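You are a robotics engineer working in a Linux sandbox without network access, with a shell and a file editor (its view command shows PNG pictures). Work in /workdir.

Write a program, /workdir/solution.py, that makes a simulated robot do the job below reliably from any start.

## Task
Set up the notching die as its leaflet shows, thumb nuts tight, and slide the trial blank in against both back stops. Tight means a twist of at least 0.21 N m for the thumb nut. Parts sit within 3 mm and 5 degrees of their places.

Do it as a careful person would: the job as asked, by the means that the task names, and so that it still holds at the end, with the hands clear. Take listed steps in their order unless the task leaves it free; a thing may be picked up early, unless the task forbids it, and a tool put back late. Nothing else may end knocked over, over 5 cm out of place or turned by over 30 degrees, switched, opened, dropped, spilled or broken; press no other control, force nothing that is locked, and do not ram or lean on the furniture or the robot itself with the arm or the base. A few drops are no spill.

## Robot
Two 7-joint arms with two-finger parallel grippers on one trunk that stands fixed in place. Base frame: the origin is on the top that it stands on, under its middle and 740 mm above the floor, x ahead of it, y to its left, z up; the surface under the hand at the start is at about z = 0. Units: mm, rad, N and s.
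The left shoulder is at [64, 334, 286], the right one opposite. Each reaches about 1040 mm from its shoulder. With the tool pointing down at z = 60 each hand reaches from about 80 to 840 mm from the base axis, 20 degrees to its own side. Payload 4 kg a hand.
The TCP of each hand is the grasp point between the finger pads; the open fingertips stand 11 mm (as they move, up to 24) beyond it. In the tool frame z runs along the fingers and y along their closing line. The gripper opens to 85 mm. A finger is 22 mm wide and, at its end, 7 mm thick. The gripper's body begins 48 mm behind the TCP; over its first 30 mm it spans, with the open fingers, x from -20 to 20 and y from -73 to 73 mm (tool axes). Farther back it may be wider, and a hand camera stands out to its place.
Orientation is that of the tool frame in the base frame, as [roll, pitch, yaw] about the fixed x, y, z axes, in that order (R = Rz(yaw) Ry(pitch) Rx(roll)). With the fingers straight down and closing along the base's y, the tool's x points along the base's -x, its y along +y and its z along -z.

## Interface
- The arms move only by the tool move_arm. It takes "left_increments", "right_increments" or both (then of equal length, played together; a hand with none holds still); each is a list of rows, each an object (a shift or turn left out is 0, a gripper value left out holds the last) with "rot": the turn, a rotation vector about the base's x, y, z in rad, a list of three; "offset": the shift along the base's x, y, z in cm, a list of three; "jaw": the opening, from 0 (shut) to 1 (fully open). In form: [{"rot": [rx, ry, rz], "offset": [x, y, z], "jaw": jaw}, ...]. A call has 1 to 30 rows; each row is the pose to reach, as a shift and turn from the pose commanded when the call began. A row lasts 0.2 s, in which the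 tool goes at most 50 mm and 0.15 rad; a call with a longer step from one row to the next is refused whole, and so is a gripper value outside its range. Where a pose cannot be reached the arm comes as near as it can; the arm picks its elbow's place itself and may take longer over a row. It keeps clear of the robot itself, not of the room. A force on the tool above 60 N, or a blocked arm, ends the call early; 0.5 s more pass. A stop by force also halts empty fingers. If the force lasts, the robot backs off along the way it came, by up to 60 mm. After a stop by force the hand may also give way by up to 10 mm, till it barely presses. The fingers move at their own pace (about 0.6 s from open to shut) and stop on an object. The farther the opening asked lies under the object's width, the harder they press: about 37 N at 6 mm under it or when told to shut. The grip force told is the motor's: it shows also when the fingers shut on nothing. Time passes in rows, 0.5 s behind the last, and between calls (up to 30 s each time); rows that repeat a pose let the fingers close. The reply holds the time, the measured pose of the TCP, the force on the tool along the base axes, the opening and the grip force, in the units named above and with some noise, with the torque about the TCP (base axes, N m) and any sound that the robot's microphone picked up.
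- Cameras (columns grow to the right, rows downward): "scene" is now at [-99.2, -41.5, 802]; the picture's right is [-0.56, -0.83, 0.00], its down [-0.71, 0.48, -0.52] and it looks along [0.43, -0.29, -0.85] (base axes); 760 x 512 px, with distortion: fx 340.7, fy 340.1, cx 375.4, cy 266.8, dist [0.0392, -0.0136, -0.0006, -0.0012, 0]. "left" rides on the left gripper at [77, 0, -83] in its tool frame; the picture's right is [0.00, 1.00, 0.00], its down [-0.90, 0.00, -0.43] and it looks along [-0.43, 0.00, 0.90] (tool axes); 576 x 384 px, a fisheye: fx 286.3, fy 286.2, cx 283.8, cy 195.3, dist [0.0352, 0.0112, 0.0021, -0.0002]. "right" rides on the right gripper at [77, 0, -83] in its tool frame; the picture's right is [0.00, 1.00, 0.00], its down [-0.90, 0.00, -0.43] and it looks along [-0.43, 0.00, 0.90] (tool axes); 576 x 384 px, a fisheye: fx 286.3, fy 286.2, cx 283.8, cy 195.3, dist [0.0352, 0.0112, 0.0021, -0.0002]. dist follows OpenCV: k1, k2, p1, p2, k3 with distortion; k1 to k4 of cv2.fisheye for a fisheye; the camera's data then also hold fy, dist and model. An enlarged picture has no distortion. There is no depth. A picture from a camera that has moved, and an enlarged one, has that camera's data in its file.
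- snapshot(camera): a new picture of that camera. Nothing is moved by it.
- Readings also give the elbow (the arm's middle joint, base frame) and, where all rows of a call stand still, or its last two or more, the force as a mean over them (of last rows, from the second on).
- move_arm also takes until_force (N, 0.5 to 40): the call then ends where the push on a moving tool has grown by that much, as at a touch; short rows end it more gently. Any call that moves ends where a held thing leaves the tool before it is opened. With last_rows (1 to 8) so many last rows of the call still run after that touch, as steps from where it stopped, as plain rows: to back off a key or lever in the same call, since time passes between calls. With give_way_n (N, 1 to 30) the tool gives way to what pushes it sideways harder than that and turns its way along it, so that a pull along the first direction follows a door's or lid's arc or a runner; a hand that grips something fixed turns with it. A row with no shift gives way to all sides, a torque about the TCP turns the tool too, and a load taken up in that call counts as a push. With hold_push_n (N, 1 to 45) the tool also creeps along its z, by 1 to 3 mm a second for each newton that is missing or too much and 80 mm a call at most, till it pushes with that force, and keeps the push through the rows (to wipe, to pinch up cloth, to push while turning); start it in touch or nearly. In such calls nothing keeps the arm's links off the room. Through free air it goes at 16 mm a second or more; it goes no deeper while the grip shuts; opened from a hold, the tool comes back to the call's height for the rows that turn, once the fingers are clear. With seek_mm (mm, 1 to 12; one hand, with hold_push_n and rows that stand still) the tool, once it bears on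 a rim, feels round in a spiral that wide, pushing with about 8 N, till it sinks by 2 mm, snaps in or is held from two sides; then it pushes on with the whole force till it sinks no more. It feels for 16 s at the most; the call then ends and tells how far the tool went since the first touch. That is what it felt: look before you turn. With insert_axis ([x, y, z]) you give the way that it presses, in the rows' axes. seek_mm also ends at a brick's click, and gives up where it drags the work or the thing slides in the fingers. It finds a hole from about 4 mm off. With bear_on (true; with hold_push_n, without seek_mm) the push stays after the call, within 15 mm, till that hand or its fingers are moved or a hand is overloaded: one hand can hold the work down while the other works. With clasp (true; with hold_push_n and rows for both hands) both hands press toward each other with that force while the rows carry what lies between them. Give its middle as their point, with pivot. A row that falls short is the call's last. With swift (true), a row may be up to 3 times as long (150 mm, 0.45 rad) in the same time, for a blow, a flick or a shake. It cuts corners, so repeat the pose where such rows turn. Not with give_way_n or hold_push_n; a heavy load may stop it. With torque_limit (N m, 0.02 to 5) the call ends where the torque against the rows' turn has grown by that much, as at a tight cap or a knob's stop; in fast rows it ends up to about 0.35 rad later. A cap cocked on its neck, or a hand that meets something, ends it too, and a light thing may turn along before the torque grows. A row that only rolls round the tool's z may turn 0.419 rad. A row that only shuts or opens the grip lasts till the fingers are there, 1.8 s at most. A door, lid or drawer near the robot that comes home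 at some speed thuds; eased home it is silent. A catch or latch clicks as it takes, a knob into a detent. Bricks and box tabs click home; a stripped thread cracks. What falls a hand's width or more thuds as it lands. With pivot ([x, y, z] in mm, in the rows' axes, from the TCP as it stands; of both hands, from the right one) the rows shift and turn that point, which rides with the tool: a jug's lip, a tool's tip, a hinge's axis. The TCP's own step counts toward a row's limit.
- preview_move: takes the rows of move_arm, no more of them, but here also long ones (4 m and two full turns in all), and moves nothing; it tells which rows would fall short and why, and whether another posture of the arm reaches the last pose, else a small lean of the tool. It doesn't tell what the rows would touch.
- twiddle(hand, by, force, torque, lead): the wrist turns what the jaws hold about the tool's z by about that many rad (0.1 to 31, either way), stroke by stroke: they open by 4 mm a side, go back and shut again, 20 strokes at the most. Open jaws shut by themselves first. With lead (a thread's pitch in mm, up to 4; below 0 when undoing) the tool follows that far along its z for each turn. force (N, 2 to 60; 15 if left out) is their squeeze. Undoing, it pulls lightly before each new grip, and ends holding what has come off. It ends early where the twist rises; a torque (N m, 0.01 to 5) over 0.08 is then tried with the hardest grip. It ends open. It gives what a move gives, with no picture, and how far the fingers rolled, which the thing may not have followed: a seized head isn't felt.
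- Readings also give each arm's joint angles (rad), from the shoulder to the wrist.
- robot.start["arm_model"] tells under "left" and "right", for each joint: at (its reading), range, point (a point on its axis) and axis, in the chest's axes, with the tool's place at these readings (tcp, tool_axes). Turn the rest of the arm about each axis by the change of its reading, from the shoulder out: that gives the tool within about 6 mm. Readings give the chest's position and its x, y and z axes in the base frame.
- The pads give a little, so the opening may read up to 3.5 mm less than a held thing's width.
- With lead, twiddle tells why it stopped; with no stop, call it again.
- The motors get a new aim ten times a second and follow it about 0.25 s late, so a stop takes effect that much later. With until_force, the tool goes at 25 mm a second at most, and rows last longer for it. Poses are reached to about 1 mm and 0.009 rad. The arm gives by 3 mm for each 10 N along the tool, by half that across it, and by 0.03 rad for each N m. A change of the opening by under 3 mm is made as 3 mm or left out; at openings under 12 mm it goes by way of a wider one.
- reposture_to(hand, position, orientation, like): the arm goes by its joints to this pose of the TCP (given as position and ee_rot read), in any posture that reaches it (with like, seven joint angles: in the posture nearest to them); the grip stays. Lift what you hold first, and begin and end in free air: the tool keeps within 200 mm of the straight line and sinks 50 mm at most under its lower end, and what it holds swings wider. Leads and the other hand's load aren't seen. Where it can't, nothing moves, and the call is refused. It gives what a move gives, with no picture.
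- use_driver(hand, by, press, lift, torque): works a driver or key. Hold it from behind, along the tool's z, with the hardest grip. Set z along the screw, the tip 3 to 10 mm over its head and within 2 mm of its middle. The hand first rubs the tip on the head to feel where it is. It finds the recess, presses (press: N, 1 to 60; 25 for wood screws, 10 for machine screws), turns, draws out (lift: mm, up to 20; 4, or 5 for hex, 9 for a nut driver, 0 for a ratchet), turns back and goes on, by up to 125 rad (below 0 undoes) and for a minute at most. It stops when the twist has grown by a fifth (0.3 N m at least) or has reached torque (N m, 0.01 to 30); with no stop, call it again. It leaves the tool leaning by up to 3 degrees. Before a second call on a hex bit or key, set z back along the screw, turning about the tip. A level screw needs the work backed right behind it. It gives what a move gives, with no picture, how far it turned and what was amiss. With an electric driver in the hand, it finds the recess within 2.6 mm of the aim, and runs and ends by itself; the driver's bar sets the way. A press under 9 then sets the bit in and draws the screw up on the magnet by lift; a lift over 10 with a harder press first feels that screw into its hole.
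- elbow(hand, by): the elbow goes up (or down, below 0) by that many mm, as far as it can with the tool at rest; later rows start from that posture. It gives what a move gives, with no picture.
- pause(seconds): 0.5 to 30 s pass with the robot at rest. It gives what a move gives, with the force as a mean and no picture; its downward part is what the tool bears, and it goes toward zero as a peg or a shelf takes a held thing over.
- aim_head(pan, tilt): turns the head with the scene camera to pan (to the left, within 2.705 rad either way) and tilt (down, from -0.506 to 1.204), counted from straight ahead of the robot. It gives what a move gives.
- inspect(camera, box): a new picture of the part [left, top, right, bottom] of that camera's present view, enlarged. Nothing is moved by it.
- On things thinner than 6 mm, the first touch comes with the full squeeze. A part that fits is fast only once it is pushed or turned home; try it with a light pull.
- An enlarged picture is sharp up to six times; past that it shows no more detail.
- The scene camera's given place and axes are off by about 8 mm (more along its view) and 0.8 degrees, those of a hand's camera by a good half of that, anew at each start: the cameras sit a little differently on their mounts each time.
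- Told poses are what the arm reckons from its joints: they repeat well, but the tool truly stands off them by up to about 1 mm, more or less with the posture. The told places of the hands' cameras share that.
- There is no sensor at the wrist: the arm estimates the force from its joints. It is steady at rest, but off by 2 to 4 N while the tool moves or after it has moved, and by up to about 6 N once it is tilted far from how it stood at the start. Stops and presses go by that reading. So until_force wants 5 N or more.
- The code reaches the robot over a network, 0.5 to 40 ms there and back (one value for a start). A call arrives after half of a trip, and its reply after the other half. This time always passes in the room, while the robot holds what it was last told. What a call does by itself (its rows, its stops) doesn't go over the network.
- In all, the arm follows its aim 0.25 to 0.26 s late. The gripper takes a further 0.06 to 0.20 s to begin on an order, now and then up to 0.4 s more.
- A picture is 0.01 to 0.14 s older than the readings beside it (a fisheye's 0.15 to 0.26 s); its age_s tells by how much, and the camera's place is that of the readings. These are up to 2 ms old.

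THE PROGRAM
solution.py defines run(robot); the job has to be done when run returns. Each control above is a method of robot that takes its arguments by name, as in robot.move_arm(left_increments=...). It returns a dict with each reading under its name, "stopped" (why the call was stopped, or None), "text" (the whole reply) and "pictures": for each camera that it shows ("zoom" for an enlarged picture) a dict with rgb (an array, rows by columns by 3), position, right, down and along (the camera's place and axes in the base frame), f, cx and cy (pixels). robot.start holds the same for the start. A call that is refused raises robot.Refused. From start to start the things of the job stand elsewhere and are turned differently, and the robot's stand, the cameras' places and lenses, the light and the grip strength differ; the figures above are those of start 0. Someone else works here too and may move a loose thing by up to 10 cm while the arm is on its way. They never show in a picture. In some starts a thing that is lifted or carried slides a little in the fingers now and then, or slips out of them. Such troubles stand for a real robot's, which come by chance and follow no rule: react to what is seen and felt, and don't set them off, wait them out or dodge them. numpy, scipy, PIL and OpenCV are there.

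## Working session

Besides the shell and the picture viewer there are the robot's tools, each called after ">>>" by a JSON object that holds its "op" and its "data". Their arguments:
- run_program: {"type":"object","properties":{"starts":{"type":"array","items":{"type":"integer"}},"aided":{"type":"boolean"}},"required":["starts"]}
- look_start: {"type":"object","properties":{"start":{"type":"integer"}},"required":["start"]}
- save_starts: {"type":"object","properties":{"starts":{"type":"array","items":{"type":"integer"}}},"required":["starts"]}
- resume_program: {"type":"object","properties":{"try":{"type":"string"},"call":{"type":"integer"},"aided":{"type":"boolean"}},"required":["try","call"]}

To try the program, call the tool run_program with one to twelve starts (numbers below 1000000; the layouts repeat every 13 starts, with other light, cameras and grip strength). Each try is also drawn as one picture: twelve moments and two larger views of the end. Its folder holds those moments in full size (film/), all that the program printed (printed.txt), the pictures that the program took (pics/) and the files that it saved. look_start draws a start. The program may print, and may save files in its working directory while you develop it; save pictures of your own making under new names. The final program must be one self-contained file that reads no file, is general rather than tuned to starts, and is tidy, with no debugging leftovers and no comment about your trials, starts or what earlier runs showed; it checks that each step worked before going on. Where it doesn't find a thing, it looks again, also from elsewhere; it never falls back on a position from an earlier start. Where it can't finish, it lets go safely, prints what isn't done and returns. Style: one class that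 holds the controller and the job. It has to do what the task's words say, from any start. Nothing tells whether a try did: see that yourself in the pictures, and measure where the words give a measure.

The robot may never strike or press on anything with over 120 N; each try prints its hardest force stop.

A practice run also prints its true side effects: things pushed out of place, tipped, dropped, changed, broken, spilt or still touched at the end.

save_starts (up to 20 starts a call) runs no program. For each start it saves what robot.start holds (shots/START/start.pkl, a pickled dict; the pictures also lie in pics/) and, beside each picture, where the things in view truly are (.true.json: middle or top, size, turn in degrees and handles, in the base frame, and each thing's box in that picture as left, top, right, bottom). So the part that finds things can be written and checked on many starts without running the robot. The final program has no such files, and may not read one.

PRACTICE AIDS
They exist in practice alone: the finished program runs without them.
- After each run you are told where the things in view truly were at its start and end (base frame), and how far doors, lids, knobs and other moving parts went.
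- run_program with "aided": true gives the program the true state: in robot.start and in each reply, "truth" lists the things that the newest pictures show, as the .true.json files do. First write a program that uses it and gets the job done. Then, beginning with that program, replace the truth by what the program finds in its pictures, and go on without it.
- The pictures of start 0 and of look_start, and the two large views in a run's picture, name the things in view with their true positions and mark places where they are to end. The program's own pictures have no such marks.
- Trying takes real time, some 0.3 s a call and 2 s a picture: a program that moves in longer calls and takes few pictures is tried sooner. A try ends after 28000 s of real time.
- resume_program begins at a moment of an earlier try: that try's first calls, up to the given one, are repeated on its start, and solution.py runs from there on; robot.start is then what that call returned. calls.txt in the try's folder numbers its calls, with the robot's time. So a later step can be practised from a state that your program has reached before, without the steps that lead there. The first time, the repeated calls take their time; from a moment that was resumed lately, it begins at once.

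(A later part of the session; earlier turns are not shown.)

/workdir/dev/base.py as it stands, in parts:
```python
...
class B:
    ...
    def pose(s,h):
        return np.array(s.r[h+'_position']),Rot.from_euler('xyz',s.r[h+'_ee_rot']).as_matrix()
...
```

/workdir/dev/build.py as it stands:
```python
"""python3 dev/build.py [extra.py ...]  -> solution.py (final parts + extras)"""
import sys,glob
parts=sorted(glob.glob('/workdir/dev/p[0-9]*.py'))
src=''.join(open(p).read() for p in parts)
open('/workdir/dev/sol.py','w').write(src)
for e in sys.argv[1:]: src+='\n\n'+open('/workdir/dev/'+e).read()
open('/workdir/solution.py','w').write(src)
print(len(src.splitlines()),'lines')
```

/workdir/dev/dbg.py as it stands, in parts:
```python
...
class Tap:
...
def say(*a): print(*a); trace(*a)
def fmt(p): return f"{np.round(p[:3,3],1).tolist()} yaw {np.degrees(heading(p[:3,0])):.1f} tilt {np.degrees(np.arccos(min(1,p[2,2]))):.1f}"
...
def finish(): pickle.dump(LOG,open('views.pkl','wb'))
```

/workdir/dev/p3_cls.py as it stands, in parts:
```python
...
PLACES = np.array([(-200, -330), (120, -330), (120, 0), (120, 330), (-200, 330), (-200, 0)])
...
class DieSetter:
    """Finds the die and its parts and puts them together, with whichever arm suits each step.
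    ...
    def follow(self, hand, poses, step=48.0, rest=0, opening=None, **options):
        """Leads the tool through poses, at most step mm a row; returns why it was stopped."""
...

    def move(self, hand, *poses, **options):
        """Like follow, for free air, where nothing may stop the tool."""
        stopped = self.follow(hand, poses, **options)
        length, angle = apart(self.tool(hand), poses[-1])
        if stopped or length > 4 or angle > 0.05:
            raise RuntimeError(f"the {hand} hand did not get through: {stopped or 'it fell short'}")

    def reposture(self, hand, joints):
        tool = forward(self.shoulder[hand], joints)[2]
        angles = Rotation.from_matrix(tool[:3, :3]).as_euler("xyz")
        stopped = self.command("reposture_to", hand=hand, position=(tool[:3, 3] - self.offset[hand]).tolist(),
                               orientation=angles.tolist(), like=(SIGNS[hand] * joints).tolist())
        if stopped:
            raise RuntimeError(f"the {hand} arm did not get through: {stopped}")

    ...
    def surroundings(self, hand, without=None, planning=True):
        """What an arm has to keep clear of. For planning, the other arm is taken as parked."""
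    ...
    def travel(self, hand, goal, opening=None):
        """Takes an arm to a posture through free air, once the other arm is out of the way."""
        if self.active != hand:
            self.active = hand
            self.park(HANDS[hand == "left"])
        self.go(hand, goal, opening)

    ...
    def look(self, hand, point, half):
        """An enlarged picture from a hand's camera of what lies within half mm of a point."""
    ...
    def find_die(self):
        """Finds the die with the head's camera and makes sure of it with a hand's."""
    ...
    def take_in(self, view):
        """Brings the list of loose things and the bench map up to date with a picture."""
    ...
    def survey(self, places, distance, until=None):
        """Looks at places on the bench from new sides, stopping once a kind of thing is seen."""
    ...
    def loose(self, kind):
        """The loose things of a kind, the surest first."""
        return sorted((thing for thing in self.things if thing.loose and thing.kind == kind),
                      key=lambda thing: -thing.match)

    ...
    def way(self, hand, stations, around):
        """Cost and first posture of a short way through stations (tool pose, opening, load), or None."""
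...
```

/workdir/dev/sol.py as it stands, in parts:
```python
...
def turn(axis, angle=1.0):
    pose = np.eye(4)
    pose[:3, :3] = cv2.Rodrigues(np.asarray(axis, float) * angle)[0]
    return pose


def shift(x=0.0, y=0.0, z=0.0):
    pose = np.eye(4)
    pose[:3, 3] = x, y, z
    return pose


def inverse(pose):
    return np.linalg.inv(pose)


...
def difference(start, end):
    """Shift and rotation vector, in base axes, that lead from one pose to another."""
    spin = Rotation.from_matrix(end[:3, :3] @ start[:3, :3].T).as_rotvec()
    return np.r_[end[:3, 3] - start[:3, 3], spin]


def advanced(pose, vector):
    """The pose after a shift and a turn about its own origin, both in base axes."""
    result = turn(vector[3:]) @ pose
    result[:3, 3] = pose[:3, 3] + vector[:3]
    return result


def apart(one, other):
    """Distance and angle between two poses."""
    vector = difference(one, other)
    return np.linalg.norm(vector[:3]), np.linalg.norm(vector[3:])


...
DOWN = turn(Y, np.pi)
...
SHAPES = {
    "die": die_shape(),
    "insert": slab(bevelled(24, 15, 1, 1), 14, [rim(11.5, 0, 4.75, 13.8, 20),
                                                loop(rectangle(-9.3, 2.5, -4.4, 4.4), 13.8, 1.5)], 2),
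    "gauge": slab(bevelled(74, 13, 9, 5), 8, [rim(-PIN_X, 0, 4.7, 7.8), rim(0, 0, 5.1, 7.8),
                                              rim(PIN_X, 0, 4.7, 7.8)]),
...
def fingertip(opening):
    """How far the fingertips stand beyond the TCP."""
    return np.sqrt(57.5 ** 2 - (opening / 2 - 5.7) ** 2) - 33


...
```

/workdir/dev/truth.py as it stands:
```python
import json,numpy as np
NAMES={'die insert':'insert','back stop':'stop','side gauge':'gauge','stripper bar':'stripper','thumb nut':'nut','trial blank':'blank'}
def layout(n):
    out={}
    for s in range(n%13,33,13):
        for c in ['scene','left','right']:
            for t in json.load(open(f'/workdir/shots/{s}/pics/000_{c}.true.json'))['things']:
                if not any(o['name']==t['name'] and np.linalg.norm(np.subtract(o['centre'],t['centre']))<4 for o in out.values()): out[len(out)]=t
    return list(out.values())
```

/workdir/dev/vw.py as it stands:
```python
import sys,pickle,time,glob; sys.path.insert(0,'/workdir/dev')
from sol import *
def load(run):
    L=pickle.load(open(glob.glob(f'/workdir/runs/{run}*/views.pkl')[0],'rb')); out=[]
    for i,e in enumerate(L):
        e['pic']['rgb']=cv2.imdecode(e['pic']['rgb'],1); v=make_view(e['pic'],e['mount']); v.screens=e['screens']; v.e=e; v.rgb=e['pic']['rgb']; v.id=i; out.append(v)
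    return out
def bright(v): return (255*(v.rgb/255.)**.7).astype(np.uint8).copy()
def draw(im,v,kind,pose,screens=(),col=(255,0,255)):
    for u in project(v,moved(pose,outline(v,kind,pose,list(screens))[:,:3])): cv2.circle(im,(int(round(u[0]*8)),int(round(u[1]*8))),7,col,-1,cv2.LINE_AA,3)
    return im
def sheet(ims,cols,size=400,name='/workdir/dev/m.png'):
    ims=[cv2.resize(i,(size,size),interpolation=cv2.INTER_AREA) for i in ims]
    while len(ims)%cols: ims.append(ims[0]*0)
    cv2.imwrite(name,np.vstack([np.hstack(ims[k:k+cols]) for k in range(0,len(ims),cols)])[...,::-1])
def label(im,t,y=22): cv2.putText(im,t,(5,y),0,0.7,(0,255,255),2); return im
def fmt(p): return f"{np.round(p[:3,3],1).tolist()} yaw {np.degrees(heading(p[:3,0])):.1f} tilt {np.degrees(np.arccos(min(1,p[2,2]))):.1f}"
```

View /workdir/dev/m.png

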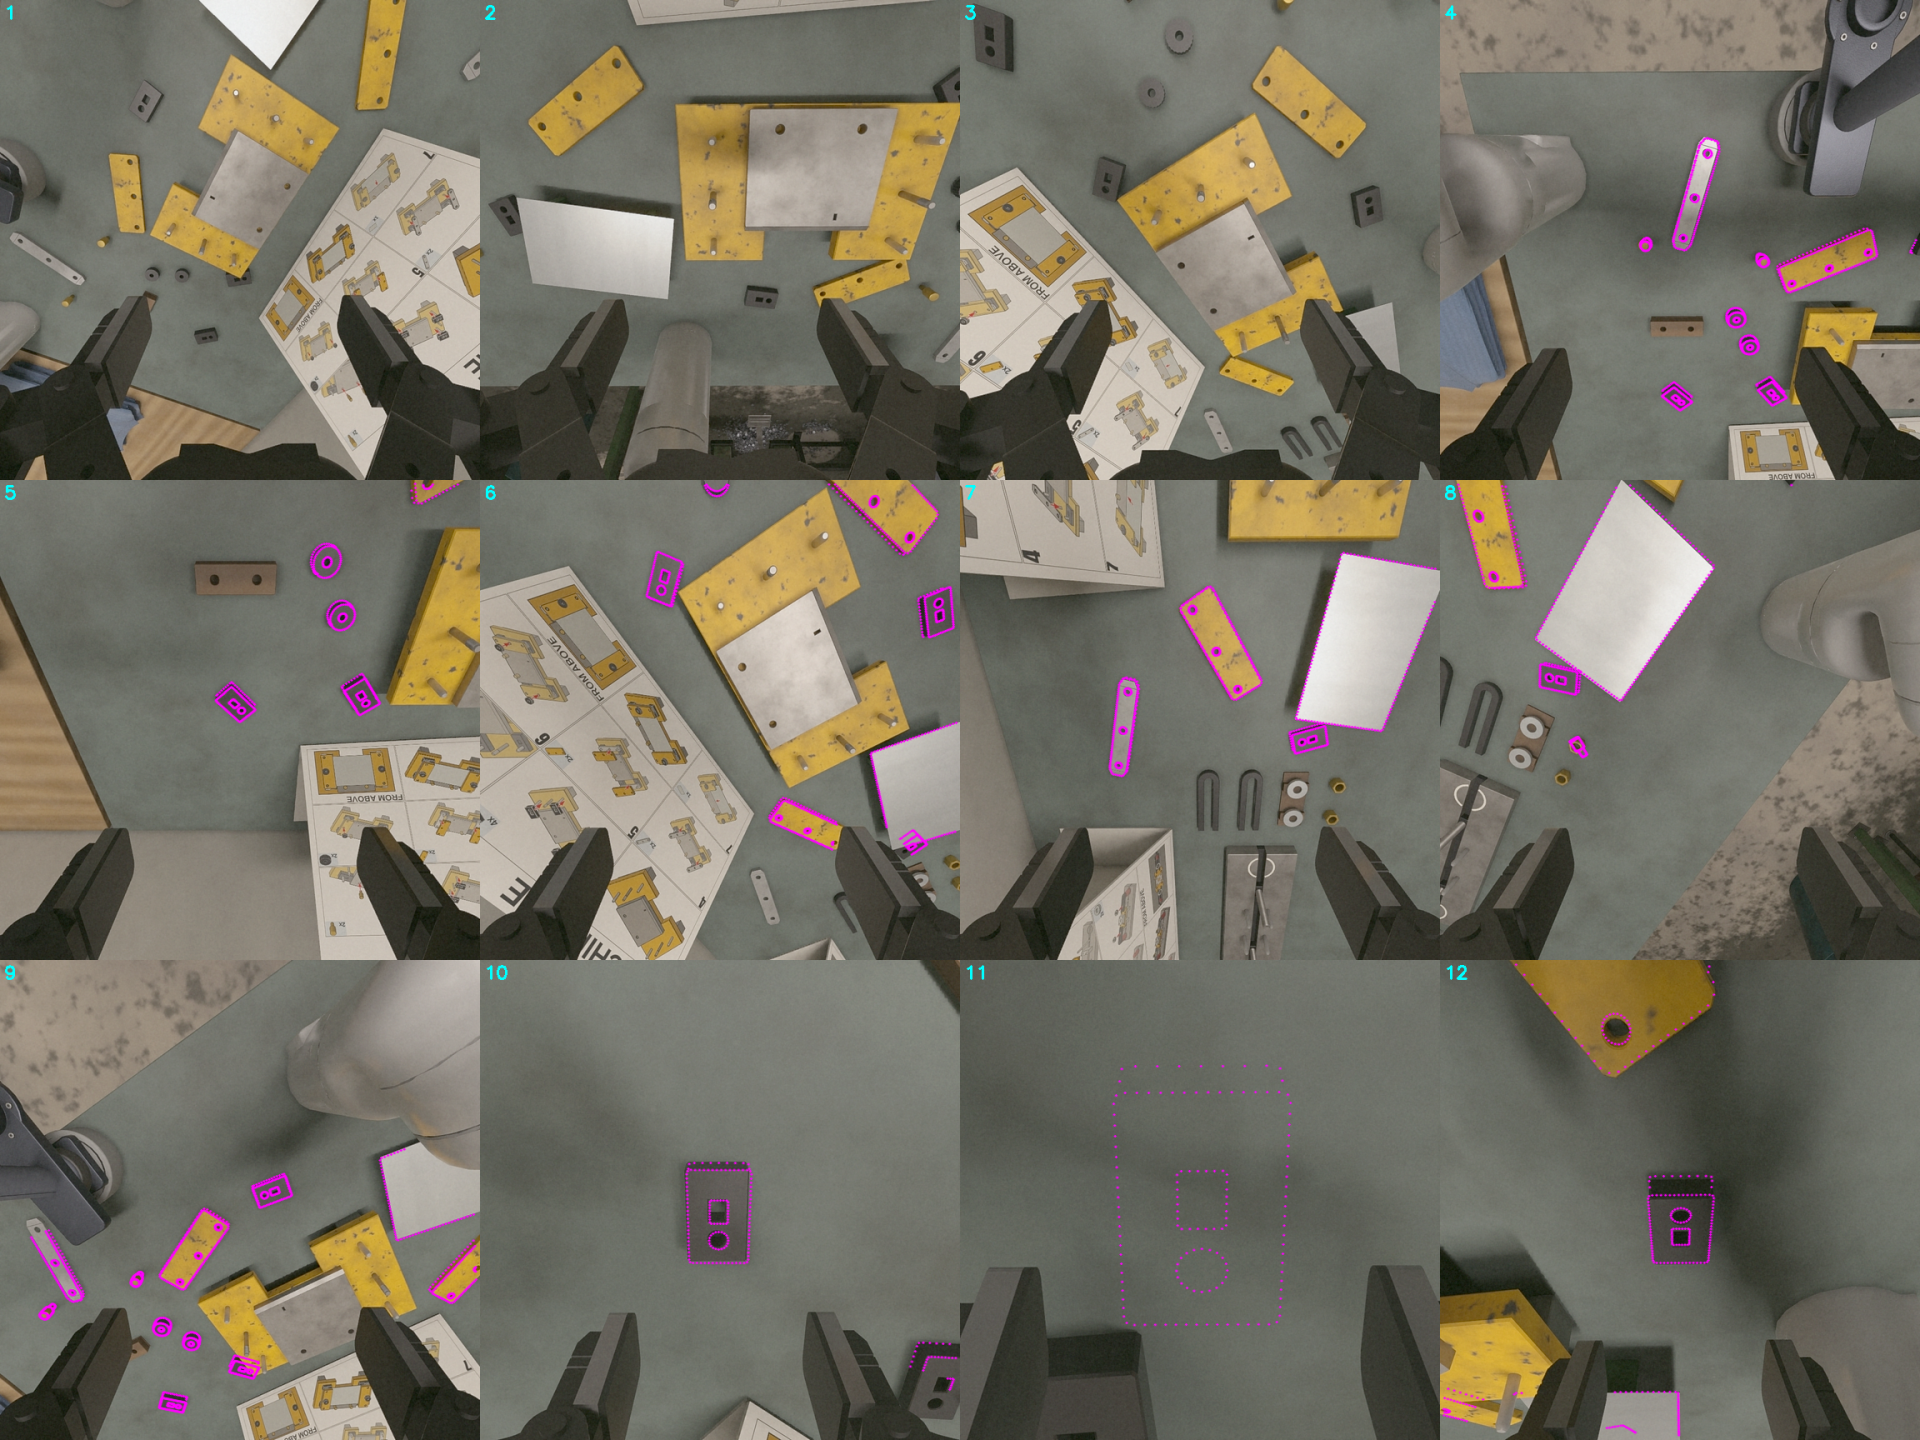

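```bash
cd /workdir/dev; cat t8.py t7.py t6.py; python3 - <<'E'
from truth import *
for n in (7,8,9,11):
    print(n)
    for t in layout(n):
        if t['name'] in NAMES or 'stand' in t['name'] or 'die' in t['name']: print('  ',{k:v for k,v in t.items() if k not in('box',)})
E
```

```text
import sys; sys.path.insert(0,'dev')
from vw import *
ims=[];g=[]
for v in load('008_start3')[4:9:2]+load('008_start8')[5:8]+load('008_start3')[7:8]+load('008_start8')[9:]:
    r,gr,b=cv2.split(cv2.GaussianBlur(v.image,(0,0),0.8)); a=gr-(r+b)/2
    im=bright(v); m=silhouette(v,v.screens,4); im[m]//=2
    ims.append(im); g.append(np.dstack([np.clip((a+0.02)*2000,0,255).astype(np.uint8)]*3))
sheet(ims[:4]+g[:4]+ims[4:]+g[4:],4,370)
import sys,pickle,time; sys.path.insert(0,'dev')
from sol import *
class R: pass
for n in range(0,33):
    r=R(); r.start=pickle.load(open(f'shots/{n}/start.pkl','rb')); d=DieSetter(r)
    p=dict(r.start['pictures']['scene']); K=np.array([[p['f'],0,p['cx']],[0,p['f'],p['cy']],[0,0,1]]); p['rgb']=cv2.undistort(p['rgb'],K,np.array(p['dist']))
    d.command=lambda *a,**k: d.readings.update(pictures={'zoom':p})
    t=time.time(); v=d.picture('scene',(0,0,760,512))
    f=patches(v,'die',colours(v)['yellow'],~silhouette(v,v.screens,0),0.3)
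    print(n,[(a[:2,3].tolist(),round(np.degrees(heading(a[:3,0]))),round(s,2)) for a,s in f[:3]],round(time.time()-t,2))
    if n==0: m=silhouette(v,v.screens,0); o=p['rgb'].copy(); o[m]//=2; o[colours(v)['yellow']]=(255,0,0); cv2.imwrite('dev/m.png',o[...,::-1])
import sys,time,pickle
exec(open('dev/p1_geo.py').read()+open('dev/p2_vis.py').read())
L=pickle.load(open('runs/005_start1/log.pkl','rb'))
def draw(v,rgb,kind,pose,screens=[]):
    im=(255*(rgb/255.)**.7).astype(np.uint8).copy()
    for u in project(v,moved(pose,outline(v,kind,pose,screens)[:,:3])): cv2.circle(im,(int(round(u[0]*8)),int(round(u[1]*8))),8,(255,0,255),-1,cv2.LINE_AA,3)
    return im
out=[]
def test(i,kind,pose,spread,op=85):
    e=L[i]; v=make_view(e['pic'],np.eye(4)); v.screens=placed(gripper(op).bodies,v.told@inverse(CAMERA))
    t=time.time(); p,s=align([v],kind,pose,spread)
    print(i,kind,p[:3,3].round(1),np.degrees(heading(p[:3,0])).round(1),round(s,2),'t',round(time.time()-t,2),'grain',round(float(v.grain),4))
    out.append(draw(v,e['pic']['rgb'],kind,p))
for i,e in enumerate(L):
    if e['kind']=='zoom' and i>22: print(i,e['hand'],e['X'],end='; ')
print()
test(1,'die',shift(335,165,0)@turn(Z,.03),[6,6,3,.01,.01,.04])
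test(5,'die',shift(335,165,0)@turn(Z,.03),[6,6,3,.01,.01,.04])
S=[5,5,1.5,0,0,.07]
for i,k,p,y in [(24,'stripper',(423,421),32-90),(24,'stripper',(423,421),32+90),(26,'gauge',(566,535),167+90),(28,'blank',(253,426,40),-8),(32,'insert',(159,205),-98),(32,'insert',(159,205),82),(34,'nut',(276,-72),0),(36,'stop',(173,-43),0)]:
    test(i,k,shift(*p)@turn(Z,np.radians(y+2)),S if k not in('nut','stop') else S[:5]+[0])
out=[cv2.resize(o,(400,400),interpolation=cv2.INTER_AREA) for o in out]
cv2.imwrite('dev/m.png',np.vstack([np.hstack(out[:5]),np.hstack(out[5:])])[...,::-1])
7
   {'name': 'die insert', 'centre': [218.0, -514.0, 7.0], 'size': [48.0, 30.0, 14.0], 'yaw': 58.0, 'tilt': 0, 'foot_top_z': [0.0, 14.0]}
   {'name': 'die insert', 'centre': [48.0, -441.0, 7.0], 'size': [48.0, 30.0, 14.0], 'yaw': -150.0, 'tilt': 0, 'foot_top_z': [0.0, 14.0]}
   {'name': 'die insert', 'centre': [195.0, -627.0, 7.0], 'size': [48.0, 30.0, 14.0], 'yaw': 74.0, 'tilt': 0, 'foot_top_z': [0.0, 14.0]}
   {'name': 'die insert', 'centre': [149.0, -454.0, 7.0], 'size': [48.0, 30.0, 14.0], 'yaw': 43.0, 'tilt': 0, 'foot_top_z': [0.0, 14.0]}
   {'name': 'back stop', 'centre': [223.0, -787.0, 7.0], 'size': [14.0, 14.0, 29.0], 'yaw': 97.0, 'tilt': 90, 'foot_top_z': [-1.0, 15.0]}
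   {'name': 'side gauge', 'centre': [438.0, -156.0, 4.0], 'size': [26.0, 148.0, 8.0], 'yaw': 81.0, 'tilt': 0, 'foot_top_z': [0.0, 8.0]}
   {'name': 'stripper bar', 'centre': [534.0, -252.0, 5.0], 'size': [46.0, 136.0, 10.0], 'yaw': 111.0, 'tilt': 0, 'foot_top_z': [0.0, 10.0]}
   {'name': 'back stop', 'centre': [79.0, -822.0, 15.0], 'size': [14.0, 14.0, 29.0], 'yaw': -4.0, 'tilt': 0, 'foot_top_z': [0.0, 29.0]}
   {'name': 'side gauge', 'centre': [379.0, -969.0, 4.0], 'size': [26.0, 148.0, 8.0], 'yaw': -158.0, 'tilt': 0, 'foot_top_z': [0.0, 8.0]}
   {'name': 'stripper bar', 'centre': [459.0, -622.0, 5.0], 'size': [46.0, 136.0, 10.0], 'yaw': -166.0, 'tilt': 0, 'foot_top_z': [0.0, 10.0]}
   {'name': 'trial blank', 'centre': [250.0, -241.0, 40.0], 'size': [185.0, 120.0, 1.0], 'yaw': -64.0, 'tilt': 0, 'foot_top_z': [40.0, 41.0]}
   {'name': 'thumb nut', 'centre': [442.0, -746.0, 8.0], 'size': [28.0, 28.0, 15.0], 'yaw': 52.0, 'tilt': 0, 'foot_top_z': [0.0, 15.0]}
   {'name': 'thumb nut', 'centre': [242.0, -717.0, 8.0], 'size': [28.0, 28.0, 15.0], 'yaw': -126.0, 'tilt': 0, 'foot_top_z': [0.0, 15.0]}
8
   {'name': 'die insert', 'centre': [171.0, 232.0, 7.0], 'size': [48.0, 30.0, 14.0], 'yaw': 2.0, 'tilt': 0, 'foot_top_z': [0.0, 14.0]}
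   {'name': 'die insert', 'centre': [300.0, 370.0, 7.0], 'size': [48.0, 30.0, 14.0], 'yaw': 166.0, 'tilt': 0, 'foot_top_z': [0.0, 14.0]}
   {'name': 'die insert', 'centre': [108.0, -3.0, 7.0], 'size': [48.0, 30.0, 14.0], 'yaw': 158.0, 'tilt': 0, 'foot_top_z': [0.0, 14.0]}
   {'name': 'die insert', 'centre': [378.0, -282.0, 7.0], 'size': [48.0, 30.0, 14.0], 'yaw': 57.0, 'tilt': 0, 'foot_top_z': [0.0, 14.0]}
   {'name': 'back stop', 'centre': [278.0, -54.0, 7.0], 'size': [14.0, 14.0, 29.0], 'yaw': -64.0, 'tilt': 90, 'foot_top_z': [-1.0, 15.0]}
   {'name': 'side gauge', 'centre': [441.0, 175.0, 4.0], 'size': [26.0, 148.0, 8.0], 'yaw': -16.0, 'tilt': 0, 'foot_top_z': [0.0, 8.0]}
   {'name': 'stripper bar', 'centre': [181.0, 457.0, 5.0], 'size': [46.0, 136.0, 10.0], 'yaw': -148.0, 'tilt': 0, 'foot_top_z': [0.0, 10.0]}
   {'name': 'back stop', 'centre': [330.0, -147.0, 15.0], 'size': [14.0, 14.0, 29.0], 'yaw': 53.0, 'tilt': 0, 'foot_top_z': [0.0, 29.0]}
   {'name': 'side gauge', 'centre': [105.0, -176.0, 4.0], 'size': [26.0, 148.0, 8.0], 'yaw': 108.0, 'tilt': 0, 'foot_top_z': [0.0, 8.0]}
   {'name': 'stripper bar', 'centre': [426.0, -149.0, 5.0], 'size': [46.0, 136.0, 10.0], 'yaw': 58.0, 'tilt': 0, 'foot_top_z': [0.0, 10.0]}
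   {'name': 'trial blank', 'centre': [394.0, 456.0, 40.0], 'size': [185.0, 120.0, 1.0], 'yaw': -73.0, 'tilt': 0, 'foot_top_z': [40.0, 41.0]}
   {'name': 'thumb nut', 'centre': [203.0, 165.0, 8.0], 'size': [28.0, 28.0, 15.0], 'yaw': 77.0, 'tilt': 0, 'foot_top_z': [0.0, 15.0]}
   {'name': 'thumb nut', 'centre': [199.0, 80.0, 8.0], 'size': [28.0, 28.0, 15.0], 'yaw': 30.0, 'tilt': 0, 'foot_top_z': [0.0, 15.0]}
   {'name': 'die leaflet', 'centre': [630.0, 170.0, 133.0], 'size': [420.0, 193.0, 265.0], 'yaw': -90.0, 'tilt': 0, 'foot_top_z': [0.0, 265.0]}
   {'name': 'blank stand', 'centre': [408.0, 460.0, 20.0], 'size': [140.0, 80.0, 40.0], 'yaw': -73.0, 'tilt': 0, 'foot_top_z': [0.0, 40.0]}
9
   {'name': 'die insert', 'centre': [175.0, 347.0, 7.0], 'size': [48.0, 30.0, 14.0], 'yaw': 125.0, 'tilt': 0, 'foot_top_z': [0.0, 14.0]}
   {'name': 'die insert', 'centre': [130.0, 503.0, 7.0], 'size': [48.0, 30.0, 14.0], 'yaw': 115.0, 'tilt': 0, 'foot_top_z': [0.0, 14.0]}
   {'name': 'die insert', 'centre': [124.0, 151.0, 7.0], 'size': [48.0, 30.0, 14.0], 'yaw': 97.0, 'tilt': 0, 'foot_top_z': [0.0, 14.0]}
   {'name': 'die insert', 'centre': [208.0, -248.0, 7.0], 'size': [48.0, 30.0, 14.0], 'yaw': 133.0, 'tilt': 0, 'foot_top_z': [0.0, 14.0]}
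   {'name': 'back stop', 'centre': [192.0, -91.0, 15.0], 'size': [14.0, 14.0, 29.0], 'yaw': -151.0, 'tilt': 0, 'foot_top_z': [0.0, 29.0]}
   {'name': 'side gauge', 'centre': [551.0, 563.0, 4.0], 'size': [26.0, 148.0, 8.0], 'yaw': 162.0, 'tilt': 0, 'foot_top_z': [0.0, 8.0]}
   {'name': 'stripper bar', 'centre': [453.0, 443.0, 5.0], 'size': [46.0, 136.0, 10.0], 'yaw': 15.0, 'tilt': 0, 'foot_top_z': [0.0, 10.0]}
   {'name': 'back stop', 'centre': [410.0, -262.0, 15.0], 'size': [14.0, 14.0, 29.0], 'yaw': 51.0, 'tilt': 0, 'foot_top_z': [0.0, 29.0]}
   {'name': 'side gauge', 'centre': [489.0, 174.0, 4.0], 'size': [26.0, 148.0, 8.0], 'yaw': 10.0, 'tilt': 0, 'foot_top_z': [0.0, 8.0]}
   {'name': 'stripper bar', 'centre': [434.0, -103.0, 5.0], 'size': [46.0, 136.0, 10.0], 'yaw': 14.0, 'tilt': 0, 'foot_top_z': [0.0, 10.0]}
   {'name': 'trial blank', 'centre': [327.0, 454.0, 40.0], 'size': [185.0, 120.0, 1.0], 'yaw': -100.0, 'tilt': 0, 'foot_top_z': [40.0, 41.0]}
   {'name': 'thumb nut', 'centre': [153.0, 31.0, 8.0], 'size': [28.0, 28.0, 15.0], 'yaw': -158.0, 'tilt': 0, 'foot_top_z': [0.0, 15.0]}
   {'name': 'thumb nut', 'centre': [304.0, -58.0, 8.0], 'size': [28.0, 28.0, 15.0], 'yaw': 88.0, 'tilt': 0, 'foot_top_z': [0.0, 15.0]}
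   {'name': 'blank stand', 'centre': [342.0, 452.0, 20.0], 'size': [140.0, 80.0, 40.0], 'yaw': -100.0, 'tilt': 0, 'foot_top_z': [0.0, 40.0]}
   {'name': 'die leaflet', 'centre': [630.0, 170.0, 133.0], 'size': [420.0, 193.0, 265.0], 'yaw': -90.0, 'tilt': 0, 'foot_top_z': [0.0, 265.0]}
11
   {'name': 'die insert', 'centre': [460.0, -266.0, 7.0], 'size': [48.0, 30.0, 14.0], 'yaw': 138.0, 'tilt': 0, 'foot_top_z': [0.0, 14.0]}
   {'name': 'die insert', 'centre': [232.0, -48.0, 7.0], 'size': [48.0, 30.0, 14.0], 'yaw': -6.0, 'tilt': 0, 'foot_top_z': [0.0, 14.0]}
   {'name': 'die insert', 'centre': [216.0, -355.0, 7.0], 'size': [48.0, 30.0, 14.0], 'yaw': -134.0, 'tilt': 0, 'foot_top_z': [0.0, 14.0]}
   {'name': 'die insert', 'centre': [195.0, -646.0, 7.0], 'size': [48.0, 30.0, 14.0], 'yaw': 43.0, 'tilt': 0, 'foot_top_z': [0.0, 14.0]}
   {'name': 'back stop', 'centre': [225.0, -777.0, 20.0], 'size': [14.0, 14.0, 29.0], 'yaw': -59.0, 'tilt': 0, 'foot_top_z': [5.0, 34.0]}
   {'name': 'side gauge', 'centre': [599.0, -141.0, 4.0], 'size': [26.0, 148.0, 8.0], 'yaw': 54.0, 'tilt': 0, 'foot_top_z': [0.0, 8.0]}
   {'name': 'stripper bar', 'centre': [362.0, -141.0, 5.0], 'size': [46.0, 136.0, 10.0], 'yaw': -3.0, 'tilt': 0, 'foot_top_z': [0.0, 10.0]}
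   {'name': 'back stop', 'centre': [317.0, -873.0, 15.0], 'size': [14.0, 14.0, 29.0], 'yaw': 104.0, 'tilt': 0, 'foot_top_z': [0.0, 29.0]}
   {'name': 'side gauge', 'centre': [421.0, -814.0, 4.0], 'size': [26.0, 148.0, 8.0], 'yaw': 6.0, 'tilt': 0, 'foot_top_z': [0.0, 8.0]}
   {'name': 'stripper bar', 'centre': [449.0, -475.0, 5.0], 'size': [46.0, 136.0, 10.0], 'yaw': 17.0, 'tilt': 0, 'foot_top_z': [0.0, 10.0]}
   {'name': 'trial blank', 'centre': [223.0, -192.0, 40.0], 'size': [185.0, 120.0, 1.0], 'yaw': -126.0, 'tilt': 0, 'foot_top_z': [40.0, 41.0]}
   {'name': 'thumb nut', 'centre': [357.0, -707.0, 8.0], 'size': [28.0, 28.0, 15.0], 'yaw': 104.0, 'tilt': 0, 'foot_top_z': [0.0, 15.0]}
   {'name': 'thumb nut', 'centre': [421.0, -600.0, 8.0], 'size': [28.0, 28.0, 15.0], 'yaw': 101.0, 'tilt': 0, 'foot_top_z': [0.0, 15.0]}
```

```bash
cd /workdir/dev; cat > x3.py <<'E'
def run(robot):
    d=DieSetter(Tap(robot))
    try:
        d.find_die(); h=d.active
        d.survey(d.die[:2,3]+PLACES[[2,3,4]],460)
        for kind,near,opening,push,x,motion in (('gauge',(441,175),30,10,35,(25,0,0.27)),('blank',(394,456),60,10,15,(-8,0,-0.5)),('stripper',(181,457),30,15,0,(30,30,0.5))):
            th=min(d.loose(kind),key=lambda t:np.linalg.norm(t.pose[:2,3]-near)); say(kind,fmt(th.pose))
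            if kind=='gauge' and th.pose[1,0]<0: x=-x
            best=None
            for side in (1,-1):
                tool=th.pose@shift(x,0,SHAPES[kind].size[2]+fingertip(opening))@turn(Z,side*np.pi/2+(kind=='blank')*np.pi/2)@DOWN
                w=d.way(h,[(shift(z=110)@tool,opening,None),(shift(z=20)@tool,opening,None),(tool,opening,None)],d.surroundings(h,th))
                if w and (best is None or w.cost<best[0].cost): best=w,tool
            w,tool=best
            d.travel(h,w.joints,opening)
            d.move(h,shift(z=12)@tool,step=25)
            say(d.follow(h,[shift(z=-4)@tool],step=3,until_force=6),fmt(d.tool(h)),'planned',tool[:3,3].round(1))
            t0=d.tool(h); goal=advanced(t0,np.array([motion[0],motion[1],0,0,0,motion[2]]))
            say(d.follow(h,[t0,t0,t0,t0]+[advanced(t0,difference(t0,goal)*k/10) for k in range(1,11)],rest=1,hold_push_n=push),d.readings['text'][-300:])
            expect=d.tool(h)@inverse(t0)@th.pose; say('expect',fmt(expect))
            d.move(h,shift(z=110)@d.tool(h),step=15,rest=2)
            d.take_in(d.look(h,expect[:3,3],160))
            say([fmt(t.pose) for t in d.loose(kind)])
    except Exception: say(traceback.format_exc())
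    finish()
E
python3 build.py dbg.py x3.py
```

```text
1370 lines
```

>>> {"op": "run_program", "data": {"starts": [8], "aided": true}}

```text
start 8: the program ran to its end; ended at 98 s after 37 calls; force stops 0; side effects: none; picture: runs/011_start8/film.png
truly, at the start (base frame, mm): die insert middle [171.0, 232.0, 7.0], turned 2.0 degrees; die insert middle [300.0, 370.0, 7.0], turned 166.0 degrees; die insert middle [108.0, -3.0, 7.0], turned 158.0 degrees; die insert middle [378.0, -282.0, 7.0], turned 57.0 degrees; back stop middle [278.0, -54.0, 7.0], turned -64.0 degrees; side gauge middle [441.0, 175.0, 4.0], turned -16.0 degrees; stripper bar middle [181.0, 457.0, 5.0], turned -148.0 degrees; back stop middle [330.0, -147.0, 15.0], turned 53.0 degrees; side gauge middle [105.0, -176.0, 4.0], turned 108.0 degrees; stripper bar middle [426.0, -149.0, 5.0], turned 58.0 degrees; trial blank middle [394.0, 456.0, 40.0], turned -73.0 degrees; thumb nut middle [203.0, 165.0, 8.0], turned 77.0 degrees; thumb nut middle [199.0, 80.0, 8.0], turned 30.0 degrees; stop holder middle [250.0, -104.0, 9.0], turned -63.0 degrees; die leaflet middle [630.0, 170.0, 133.0], turned -90.0 degrees; blank stand middle [408.0, 460.0, 20.0], turned -73.0 degrees
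truly, at the end (base frame, mm): die insert middle [171.0, 232.0, 7.0], turned 2.0 degrees; die insert middle [300.0, 370.0, 7.0], turned 166.0 degrees; die insert middle [108.0, -3.0, 7.0], turned 158.0 degrees; die insert middle [378.0, -282.0, 7.0], turned 57.0 degrees; back stop middle [278.0, -54.0, 7.0], turned -64.0 degrees; side gauge middle [458.0, 173.0, 4.0], turned -11.0 degrees; stripper bar middle [181.0, 457.0, 5.0], turned -148.0 degrees; back stop middle [330.0, -147.0, 15.0], turned 53.0 degrees; side gauge middle [105.0, -176.0, 4.0], turned 108.0 degrees; stripper bar middle [426.0, -149.0, 5.0], turned 58.0 degrees; trial blank middle [392.0, 459.0, 40.0], turned -75.0 degrees; thumb nut middle [203.0, 165.0, 8.0], turned 77.0 degrees; thumb nut middle [199.0, 80.0, 8.0], turned 30.0 degrees; clamp washer middle [301.0, 628.0, 15.0], turned -90.0 degrees; hairpin strap middle [371.0, 655.0, 6.0], turned -90.0 degrees; hairpin strap middle [439.0, 655.0, 6.0], turned -90.0 degrees
gauge [441.4, 174.1, 0.0] yaw 74.2 tilt 0.0
stopped in row 6 (left hand): the force on the tool changed by as much as was asked; the commanded pose now lies on the row's line, as far along as the tool got [451.1, 207.8, 31.5] yaw -16.1 tilt 179.6 planned [451.  207.7  31.7]
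None angles: [-1.531, 0.077, 0.14, 1.642, -0.014, 1.422, 2.389]
right_elbow: [56.1, -364.0, 704.9]
left joints allow a turn about the tool's z of: [4.363, -3.84]
chest position: [0.1, -0.0, 285.7]
chest axes: [[1.0, 0.0, 0.0002], [0.0, 1.0, 0.0001], [-0.0002, -0.0001, 1.0]]
head pan, tilt: [0.225, 1.147]
expect [476.1, 172.4, 0.3] yaw 89.5 tilt 0.3
['[459.3, 172.3, 0.0] yaw 78.9 tilt 0.0']
blank [395.6, 454.0, 40.0] yaw 16.5 tilt 0.0
stopped in row 6 (left hand): the force on the tool changed by as much as was asked; the commanded pose now lies on the row's line, as far along as the tool got [411.3, 458.1, 60.2] yaw 16.0 tilt 180.0 planned [410.  458.2  60.1]
None ngles: [-1.531, 0.077, 0.14, 1.642, -0.014, 1.422, 2.389]
right_elbow: [56.1, -364.0, 704.9]
left joints allow a turn about the tool's z of: [3.665, -4.712]
chest position: [0.1, -0.0, 285.7]
chest axes: [[1.0, 0.0, 0.0001], [0.0, 1.0, 0.0001], [-0.0001, -0.0001, 1.0]]
head pan, tilt: [0.225, 1.147]
expect [388.0, 462.0, 38.8] yaw -11.8 tilt 0.3
Traceback (most recent call last):
  File "solution.py", line 1366, in run
    d.move(h,shift(z=110)@d.tool(h),step=15,rest=2)
    ~~~~~~^^^^^^^^^^^^^^^^^^^^^^^^^^^^^^^^^^^^^^^^^
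  File "solution.py", line 766, in move
    raise RuntimeError(f"the {hand} hand did not get through: {stopped or 'it fell short'}")
RuntimeError: the left hand did not get through: it fell short
```

```bash
cd /workdir/runs/011_start8; tail -22 trace.txt | cut -c1-330 | grep "^#"; cat calls.txt | tail -12 | cut -c1-300
```

```text
#32 t=87.8 reposture_to l n=0 p=[409.3, 458.7, 170.9] F=[-0.3, -0.1, 1.5] o=30.9 q=[-0.35, 0.32, 0.01, 1.96, -0.01, 0.86, 0.09]   
#33 t=88.8 move_arm l n=2 p=[409.5, 458.3, 169.7] F=[-0.6, -0.4, 1.4] o=60.9 q=[-0.34, 0.32, 0.02, 1.96, 0.0, 0.86, 0.06]   
#34 t=90.1 move_arm l n=4 p=[409.4, 458.4, 73.3] F=[-0.8, 2.5, 0.9] o=60.9 q=[-0.35, 0.52, 0.01, 2.07, -0.02, 0.56, 0.09]   
#35 t=92.1 move_arm l n=6 p=[410.9, 458.3, 60.7] F=[0.1, 1.0, 1.4] o=57.1 q=[-0.34, 0.55, 0.01, 2.08, -0.01, 0.51, 0.09] stopped in row 6 (left hand): the force on the tool changed by as much as was asked; the commanded pose now lies on the row's line, as far along as the tool got  
#36 t=95.6 move_arm l n=15 p=[403.3, 458.4, 59.6] F=[0.4, 0.4, 8.7] o=60.9 q=[-0.46, 0.55, -0.13, 2.1, 0.14, 0.49, 0.44]   
#37 t=98.1 move_arm l n=10 p=[401.9, 458.5, 164.9] F=[-1.2, 0.0, 0.1] o=59.8 q=[-0.5, 0.33, -0.18, 1.98, 0.07, 0.84, 0.5]   
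26 73.8 s move_arm
27 75.1 s move_arm
28 77.1 s move_arm
29 80.6 s move_arm
30 83.1 s move_arm
31 83.1 s inspect
32 87.8 s reposture_to
33 88.8 s move_arm
34 90.1 s move_arm
35 92.1 s move_arm
36 95.6 s move_arm
37 98.1 s move_arm
```

View /workdir/runs/011_start8/film.png

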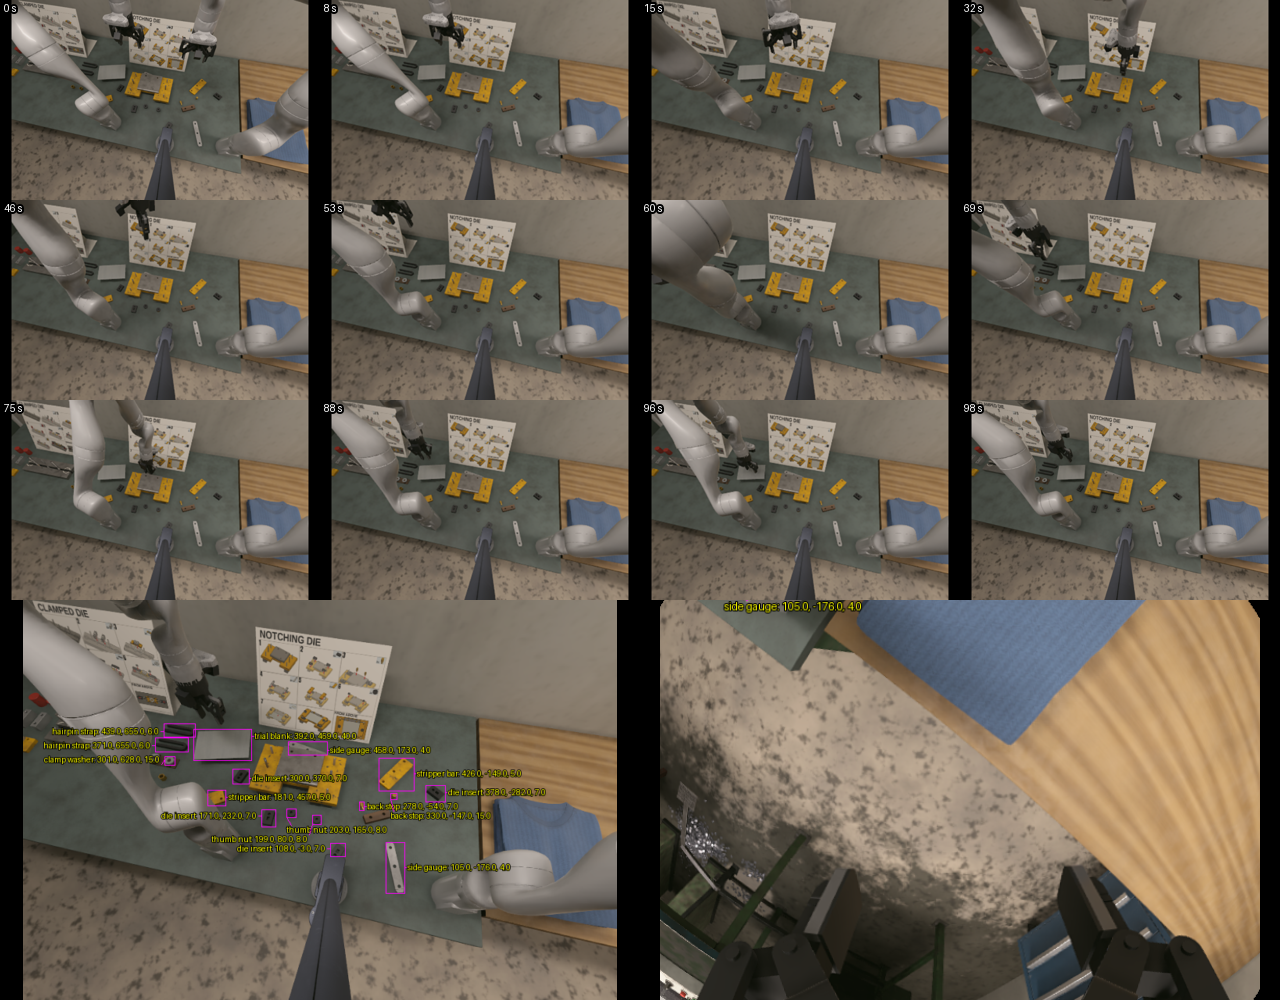

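```bash
cd /workdir/dev; python3 - <<'E'
s=open('p3_cls.py').read()
old=s[s.index('    def move(self, hand'):s.index('    def reposture(')]
new='''    def move(self, hand, *poses, **options):
        """Like follow, for free air, where nothing may stop the tool.

        Rows count from the commanded pose, which lies beyond the tool's while that presses on
        something. What is left over from such a start is made up for.
        """
        stopped = self.follow(hand, poses, **options)
        if not stopped and apart(self.tool(hand), poses[-1])[0] > 2.5:
            stopped = self.follow(hand, poses[-1:], **options)
        length, angle = apart(self.tool(hand), poses[-1])
        if stopped or length > 4 or angle > 0.05:
            raise RuntimeError(f"the {hand} hand did not get through: {stopped or 'it fell short'}")

'''
open('p3_cls.py','w').write(s.replace(old,new))
E
cat > x4.py <<'E'
def run(robot):
    d=DieSetter(Tap(robot)); h='left'
    def tr(name):
        r=d.robot.snapshot(camera='left'); t=[t for t in r['truth'] if t['name']==name][0] if isinstance(r['truth'],list) else [t for t in r['truth']['things'] if t['name']==name][0]
        return shift(*t['centre'][:2])@turn(Z,np.radians(t['yaw']+90))
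    try:
        for push,opening,x,motion in ((25,30,0,(-20,0,0)),(25,0,0,(20,0,0)),(25,50,0,(0,0,0.3)),(40,30,0,(0,-30,0)),(15,30,0,(0,30,0))):
            p=tr('side gauge')
            if p[1,0]<0: p=p@turn(Z,np.pi)
            tool=min((p@shift(x,0,8+fingertip(opening))@turn(Z,s*np.pi/2)@DOWN for s in(1,-1)),key=lambda t:apart(t,d.tool(h))[1])
            d.move(h,shift(z=60)@tool,shift(z=10)@tool,step=25,opening=opening)
            d.follow(h,[shift(z=-4)@tool],step=3,until_force=6)
            t0=d.tool(h); goal=advanced(t0,np.array([motion[0],motion[1],0,0,0,motion[2]]))
            d.follow(h,[t0]*6+[advanced(t0,difference(t0,goal)*k/10) for k in range(1,11)],rest=1,hold_push_n=push); F=d.readings['left_contact_force']
            expect=d.tool(h)@inverse(t0)@p
            d.move(h,shift(z=110)@d.tool(h),step=15,rest=2)
            say(push,opening,F,fmt(p),'expect',fmt(expect),'got',fmt(tr('side gauge')))
    except Exception: say(traceback.format_exc())
E
python3 build.py dbg.py x4.py
```

```text
1369 lines
```

>>> {"op": "resume_program", "data": {"try": "011_start8", "call": 30, "aided": true}}

```text
start 8: the program ran to its end; ended at 91 s after 5 calls; force stops 0; side effects: none; picture: runs/012_start8/film.png
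truly, at the start (base frame, mm): die insert middle [171.0, 232.0, 7.0], turned 2.0 degrees; die insert middle [300.0, 370.0, 7.0], turned 166.0 degrees; die insert middle [108.0, -3.0, 7.0], turned 158.0 degrees; die insert middle [378.0, -282.0, 7.0], turned 57.0 degrees; back stop middle [278.0, -54.0, 7.0], turned -64.0 degrees; side gauge middle [441.0, 175.0, 4.0], turned -16.0 degrees; stripper bar middle [181.0, 457.0, 5.0], turned -148.0 degrees; back stop middle [330.0, -147.0, 15.0], turned 53.0 degrees; side gauge middle [105.0, -176.0, 4.0], turned 108.0 degrees; stripper bar middle [426.0, -149.0, 5.0], turned 58.0 degrees; trial blank middle [394.0, 456.0, 40.0], turned -73.0 degrees; thumb nut middle [203.0, 165.0, 8.0], turned 77.0 degrees; thumb nut middle [199.0, 80.0, 8.0], turned 30.0 degrees; stop holder middle [250.0, -104.0, 9.0], turned -63.0 degrees; die leaflet middle [630.0, 170.0, 133.0], turned -90.0 degrees; blank stand middle [408.0, 460.0, 20.0], turned -73.0 degrees
truly, at the end (base frame, mm): die insert middle [171.0, 232.0, 7.0], turned 2.0 degrees; die insert middle [300.0, 370.0, 7.0], turned 166.0 degrees; die insert middle [108.0, -3.0, 7.0], turned 158.0 degrees; die insert middle [378.0, -282.0, 7.0], turned 57.0 degrees; back stop middle [278.0, -54.0, 7.0], turned -64.0 degrees; side gauge middle [442.0, 172.0, 4.0], turned -10.0 degrees; stripper bar middle [181.0, 457.0, 5.0], turned -148.0 degrees; back stop middle [330.0, -147.0, 15.0], turned 53.0 degrees; side gauge middle [105.0, -176.0, 4.0], turned 108.0 degrees; stripper bar middle [426.0, -149.0, 5.0], turned 58.0 degrees; trial blank middle [394.0, 456.0, 40.0], turned -73.0 degrees; thumb nut middle [203.0, 165.0, 8.0], turned 77.0 degrees; thumb nut middle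 [199.0, 80.0, 8.0], turned 30.0 degrees; die leaflet middle [630.0, 170.0, 133.0], turned -90.0 degrees; blank stand middle [408.0, 460.0, 20.0], turned -73.0 degrees; stop holder middle [250.0, -104.0, 9.0], turned -63.0 degrees
Traceback (most recent call last):
  File "solution.py", line 1367, in run
    d.move(h,shift(z=110)@d.tool(h),step=15,rest=2)
    ~~~~~~^^^^^^^^^^^^^^^^^^^^^^^^^^^^^^^^^^^^^^^^^
  File "solution.py", line 772, in move
    raise RuntimeError(f"the {hand} hand did not get through: {stopped or 'it fell short'}")
RuntimeError: the left hand did not get through: stopped in row 3 (left hand): the held thing left the tool; the commanded pose is now the measured one
```

```bash
cd /workdir/dev; sed -i 's/            d.move(h,shift(z=110)@d.tool(h),step=15,rest=2)/            d.follow(h,[shift(z=15)@d.tool(h)],step=5); d.move(h,shift(z=100)@d.tool(h),step=25,rest=2)/' x4.py; python3 build.py dbg.py x4.py; cut -c1-300 ../runs/012_start8/trace.txt
```

```text
1369 lines
#1 snapshot
#2 t=84.7 move_arm l n=5 p=[458.1, 172.2, 41.7] F=[-1.0, 0.8, 1.7] o=30.9 q=[0.38, 0.67, 0.01, 1.91, -0.02, 0.57, -0.16]   
#3 t=86.5 move_arm l n=5 p=[458.0, 172.9, 31.6] F=[-0.8, 0.4, 1.4] o=30.9 q=[0.38, 0.69, 0.01, 1.92, -0.02, 0.54, -0.16] stopped in row 5 (left hand): the force on the tool changed by as much as was asked; the commanded pose now lies on the row's line, as far along as the tool got  
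#4 t=90.4 move_arm l n=17 p=[444.8, 171.4, 31.6] F=[3.2, 1.9, 27.6] o=28.6 q=[0.4, 0.67, 0.01, 1.97, -0.02, 0.49, -0.18]   
#5 t=91.3 move_arm l n=10 p=[437.3, 173.6, 52.8] F=[-1.4, 0.2, -0.4] o=29.9 q=[0.4, 0.61, 0.02, 1.97, -0.02, 0.56, -0.18] stopped in row 3 (left hand): the held thing left the tool; the commanded pose is now the measured one  
Traceback (most recent call last):
  File "solution.py", line 1367, in run
    d.move(h,shift(z=110)@d.tool(h),step=15,rest=2)
    ~~~~~~^^^^^^^^^^^^^^^^^^^^^^^^^^^^^^^^^^^^^^^^^
  File "solution.py", line 772, in move
    raise RuntimeError(f"the {hand} hand did not get through: {stopped or 'it fell short'}")
RuntimeError: the left hand did not get through: stopped in row 3 (left hand): the held thing left the tool; the commanded pose is now the measured one
```

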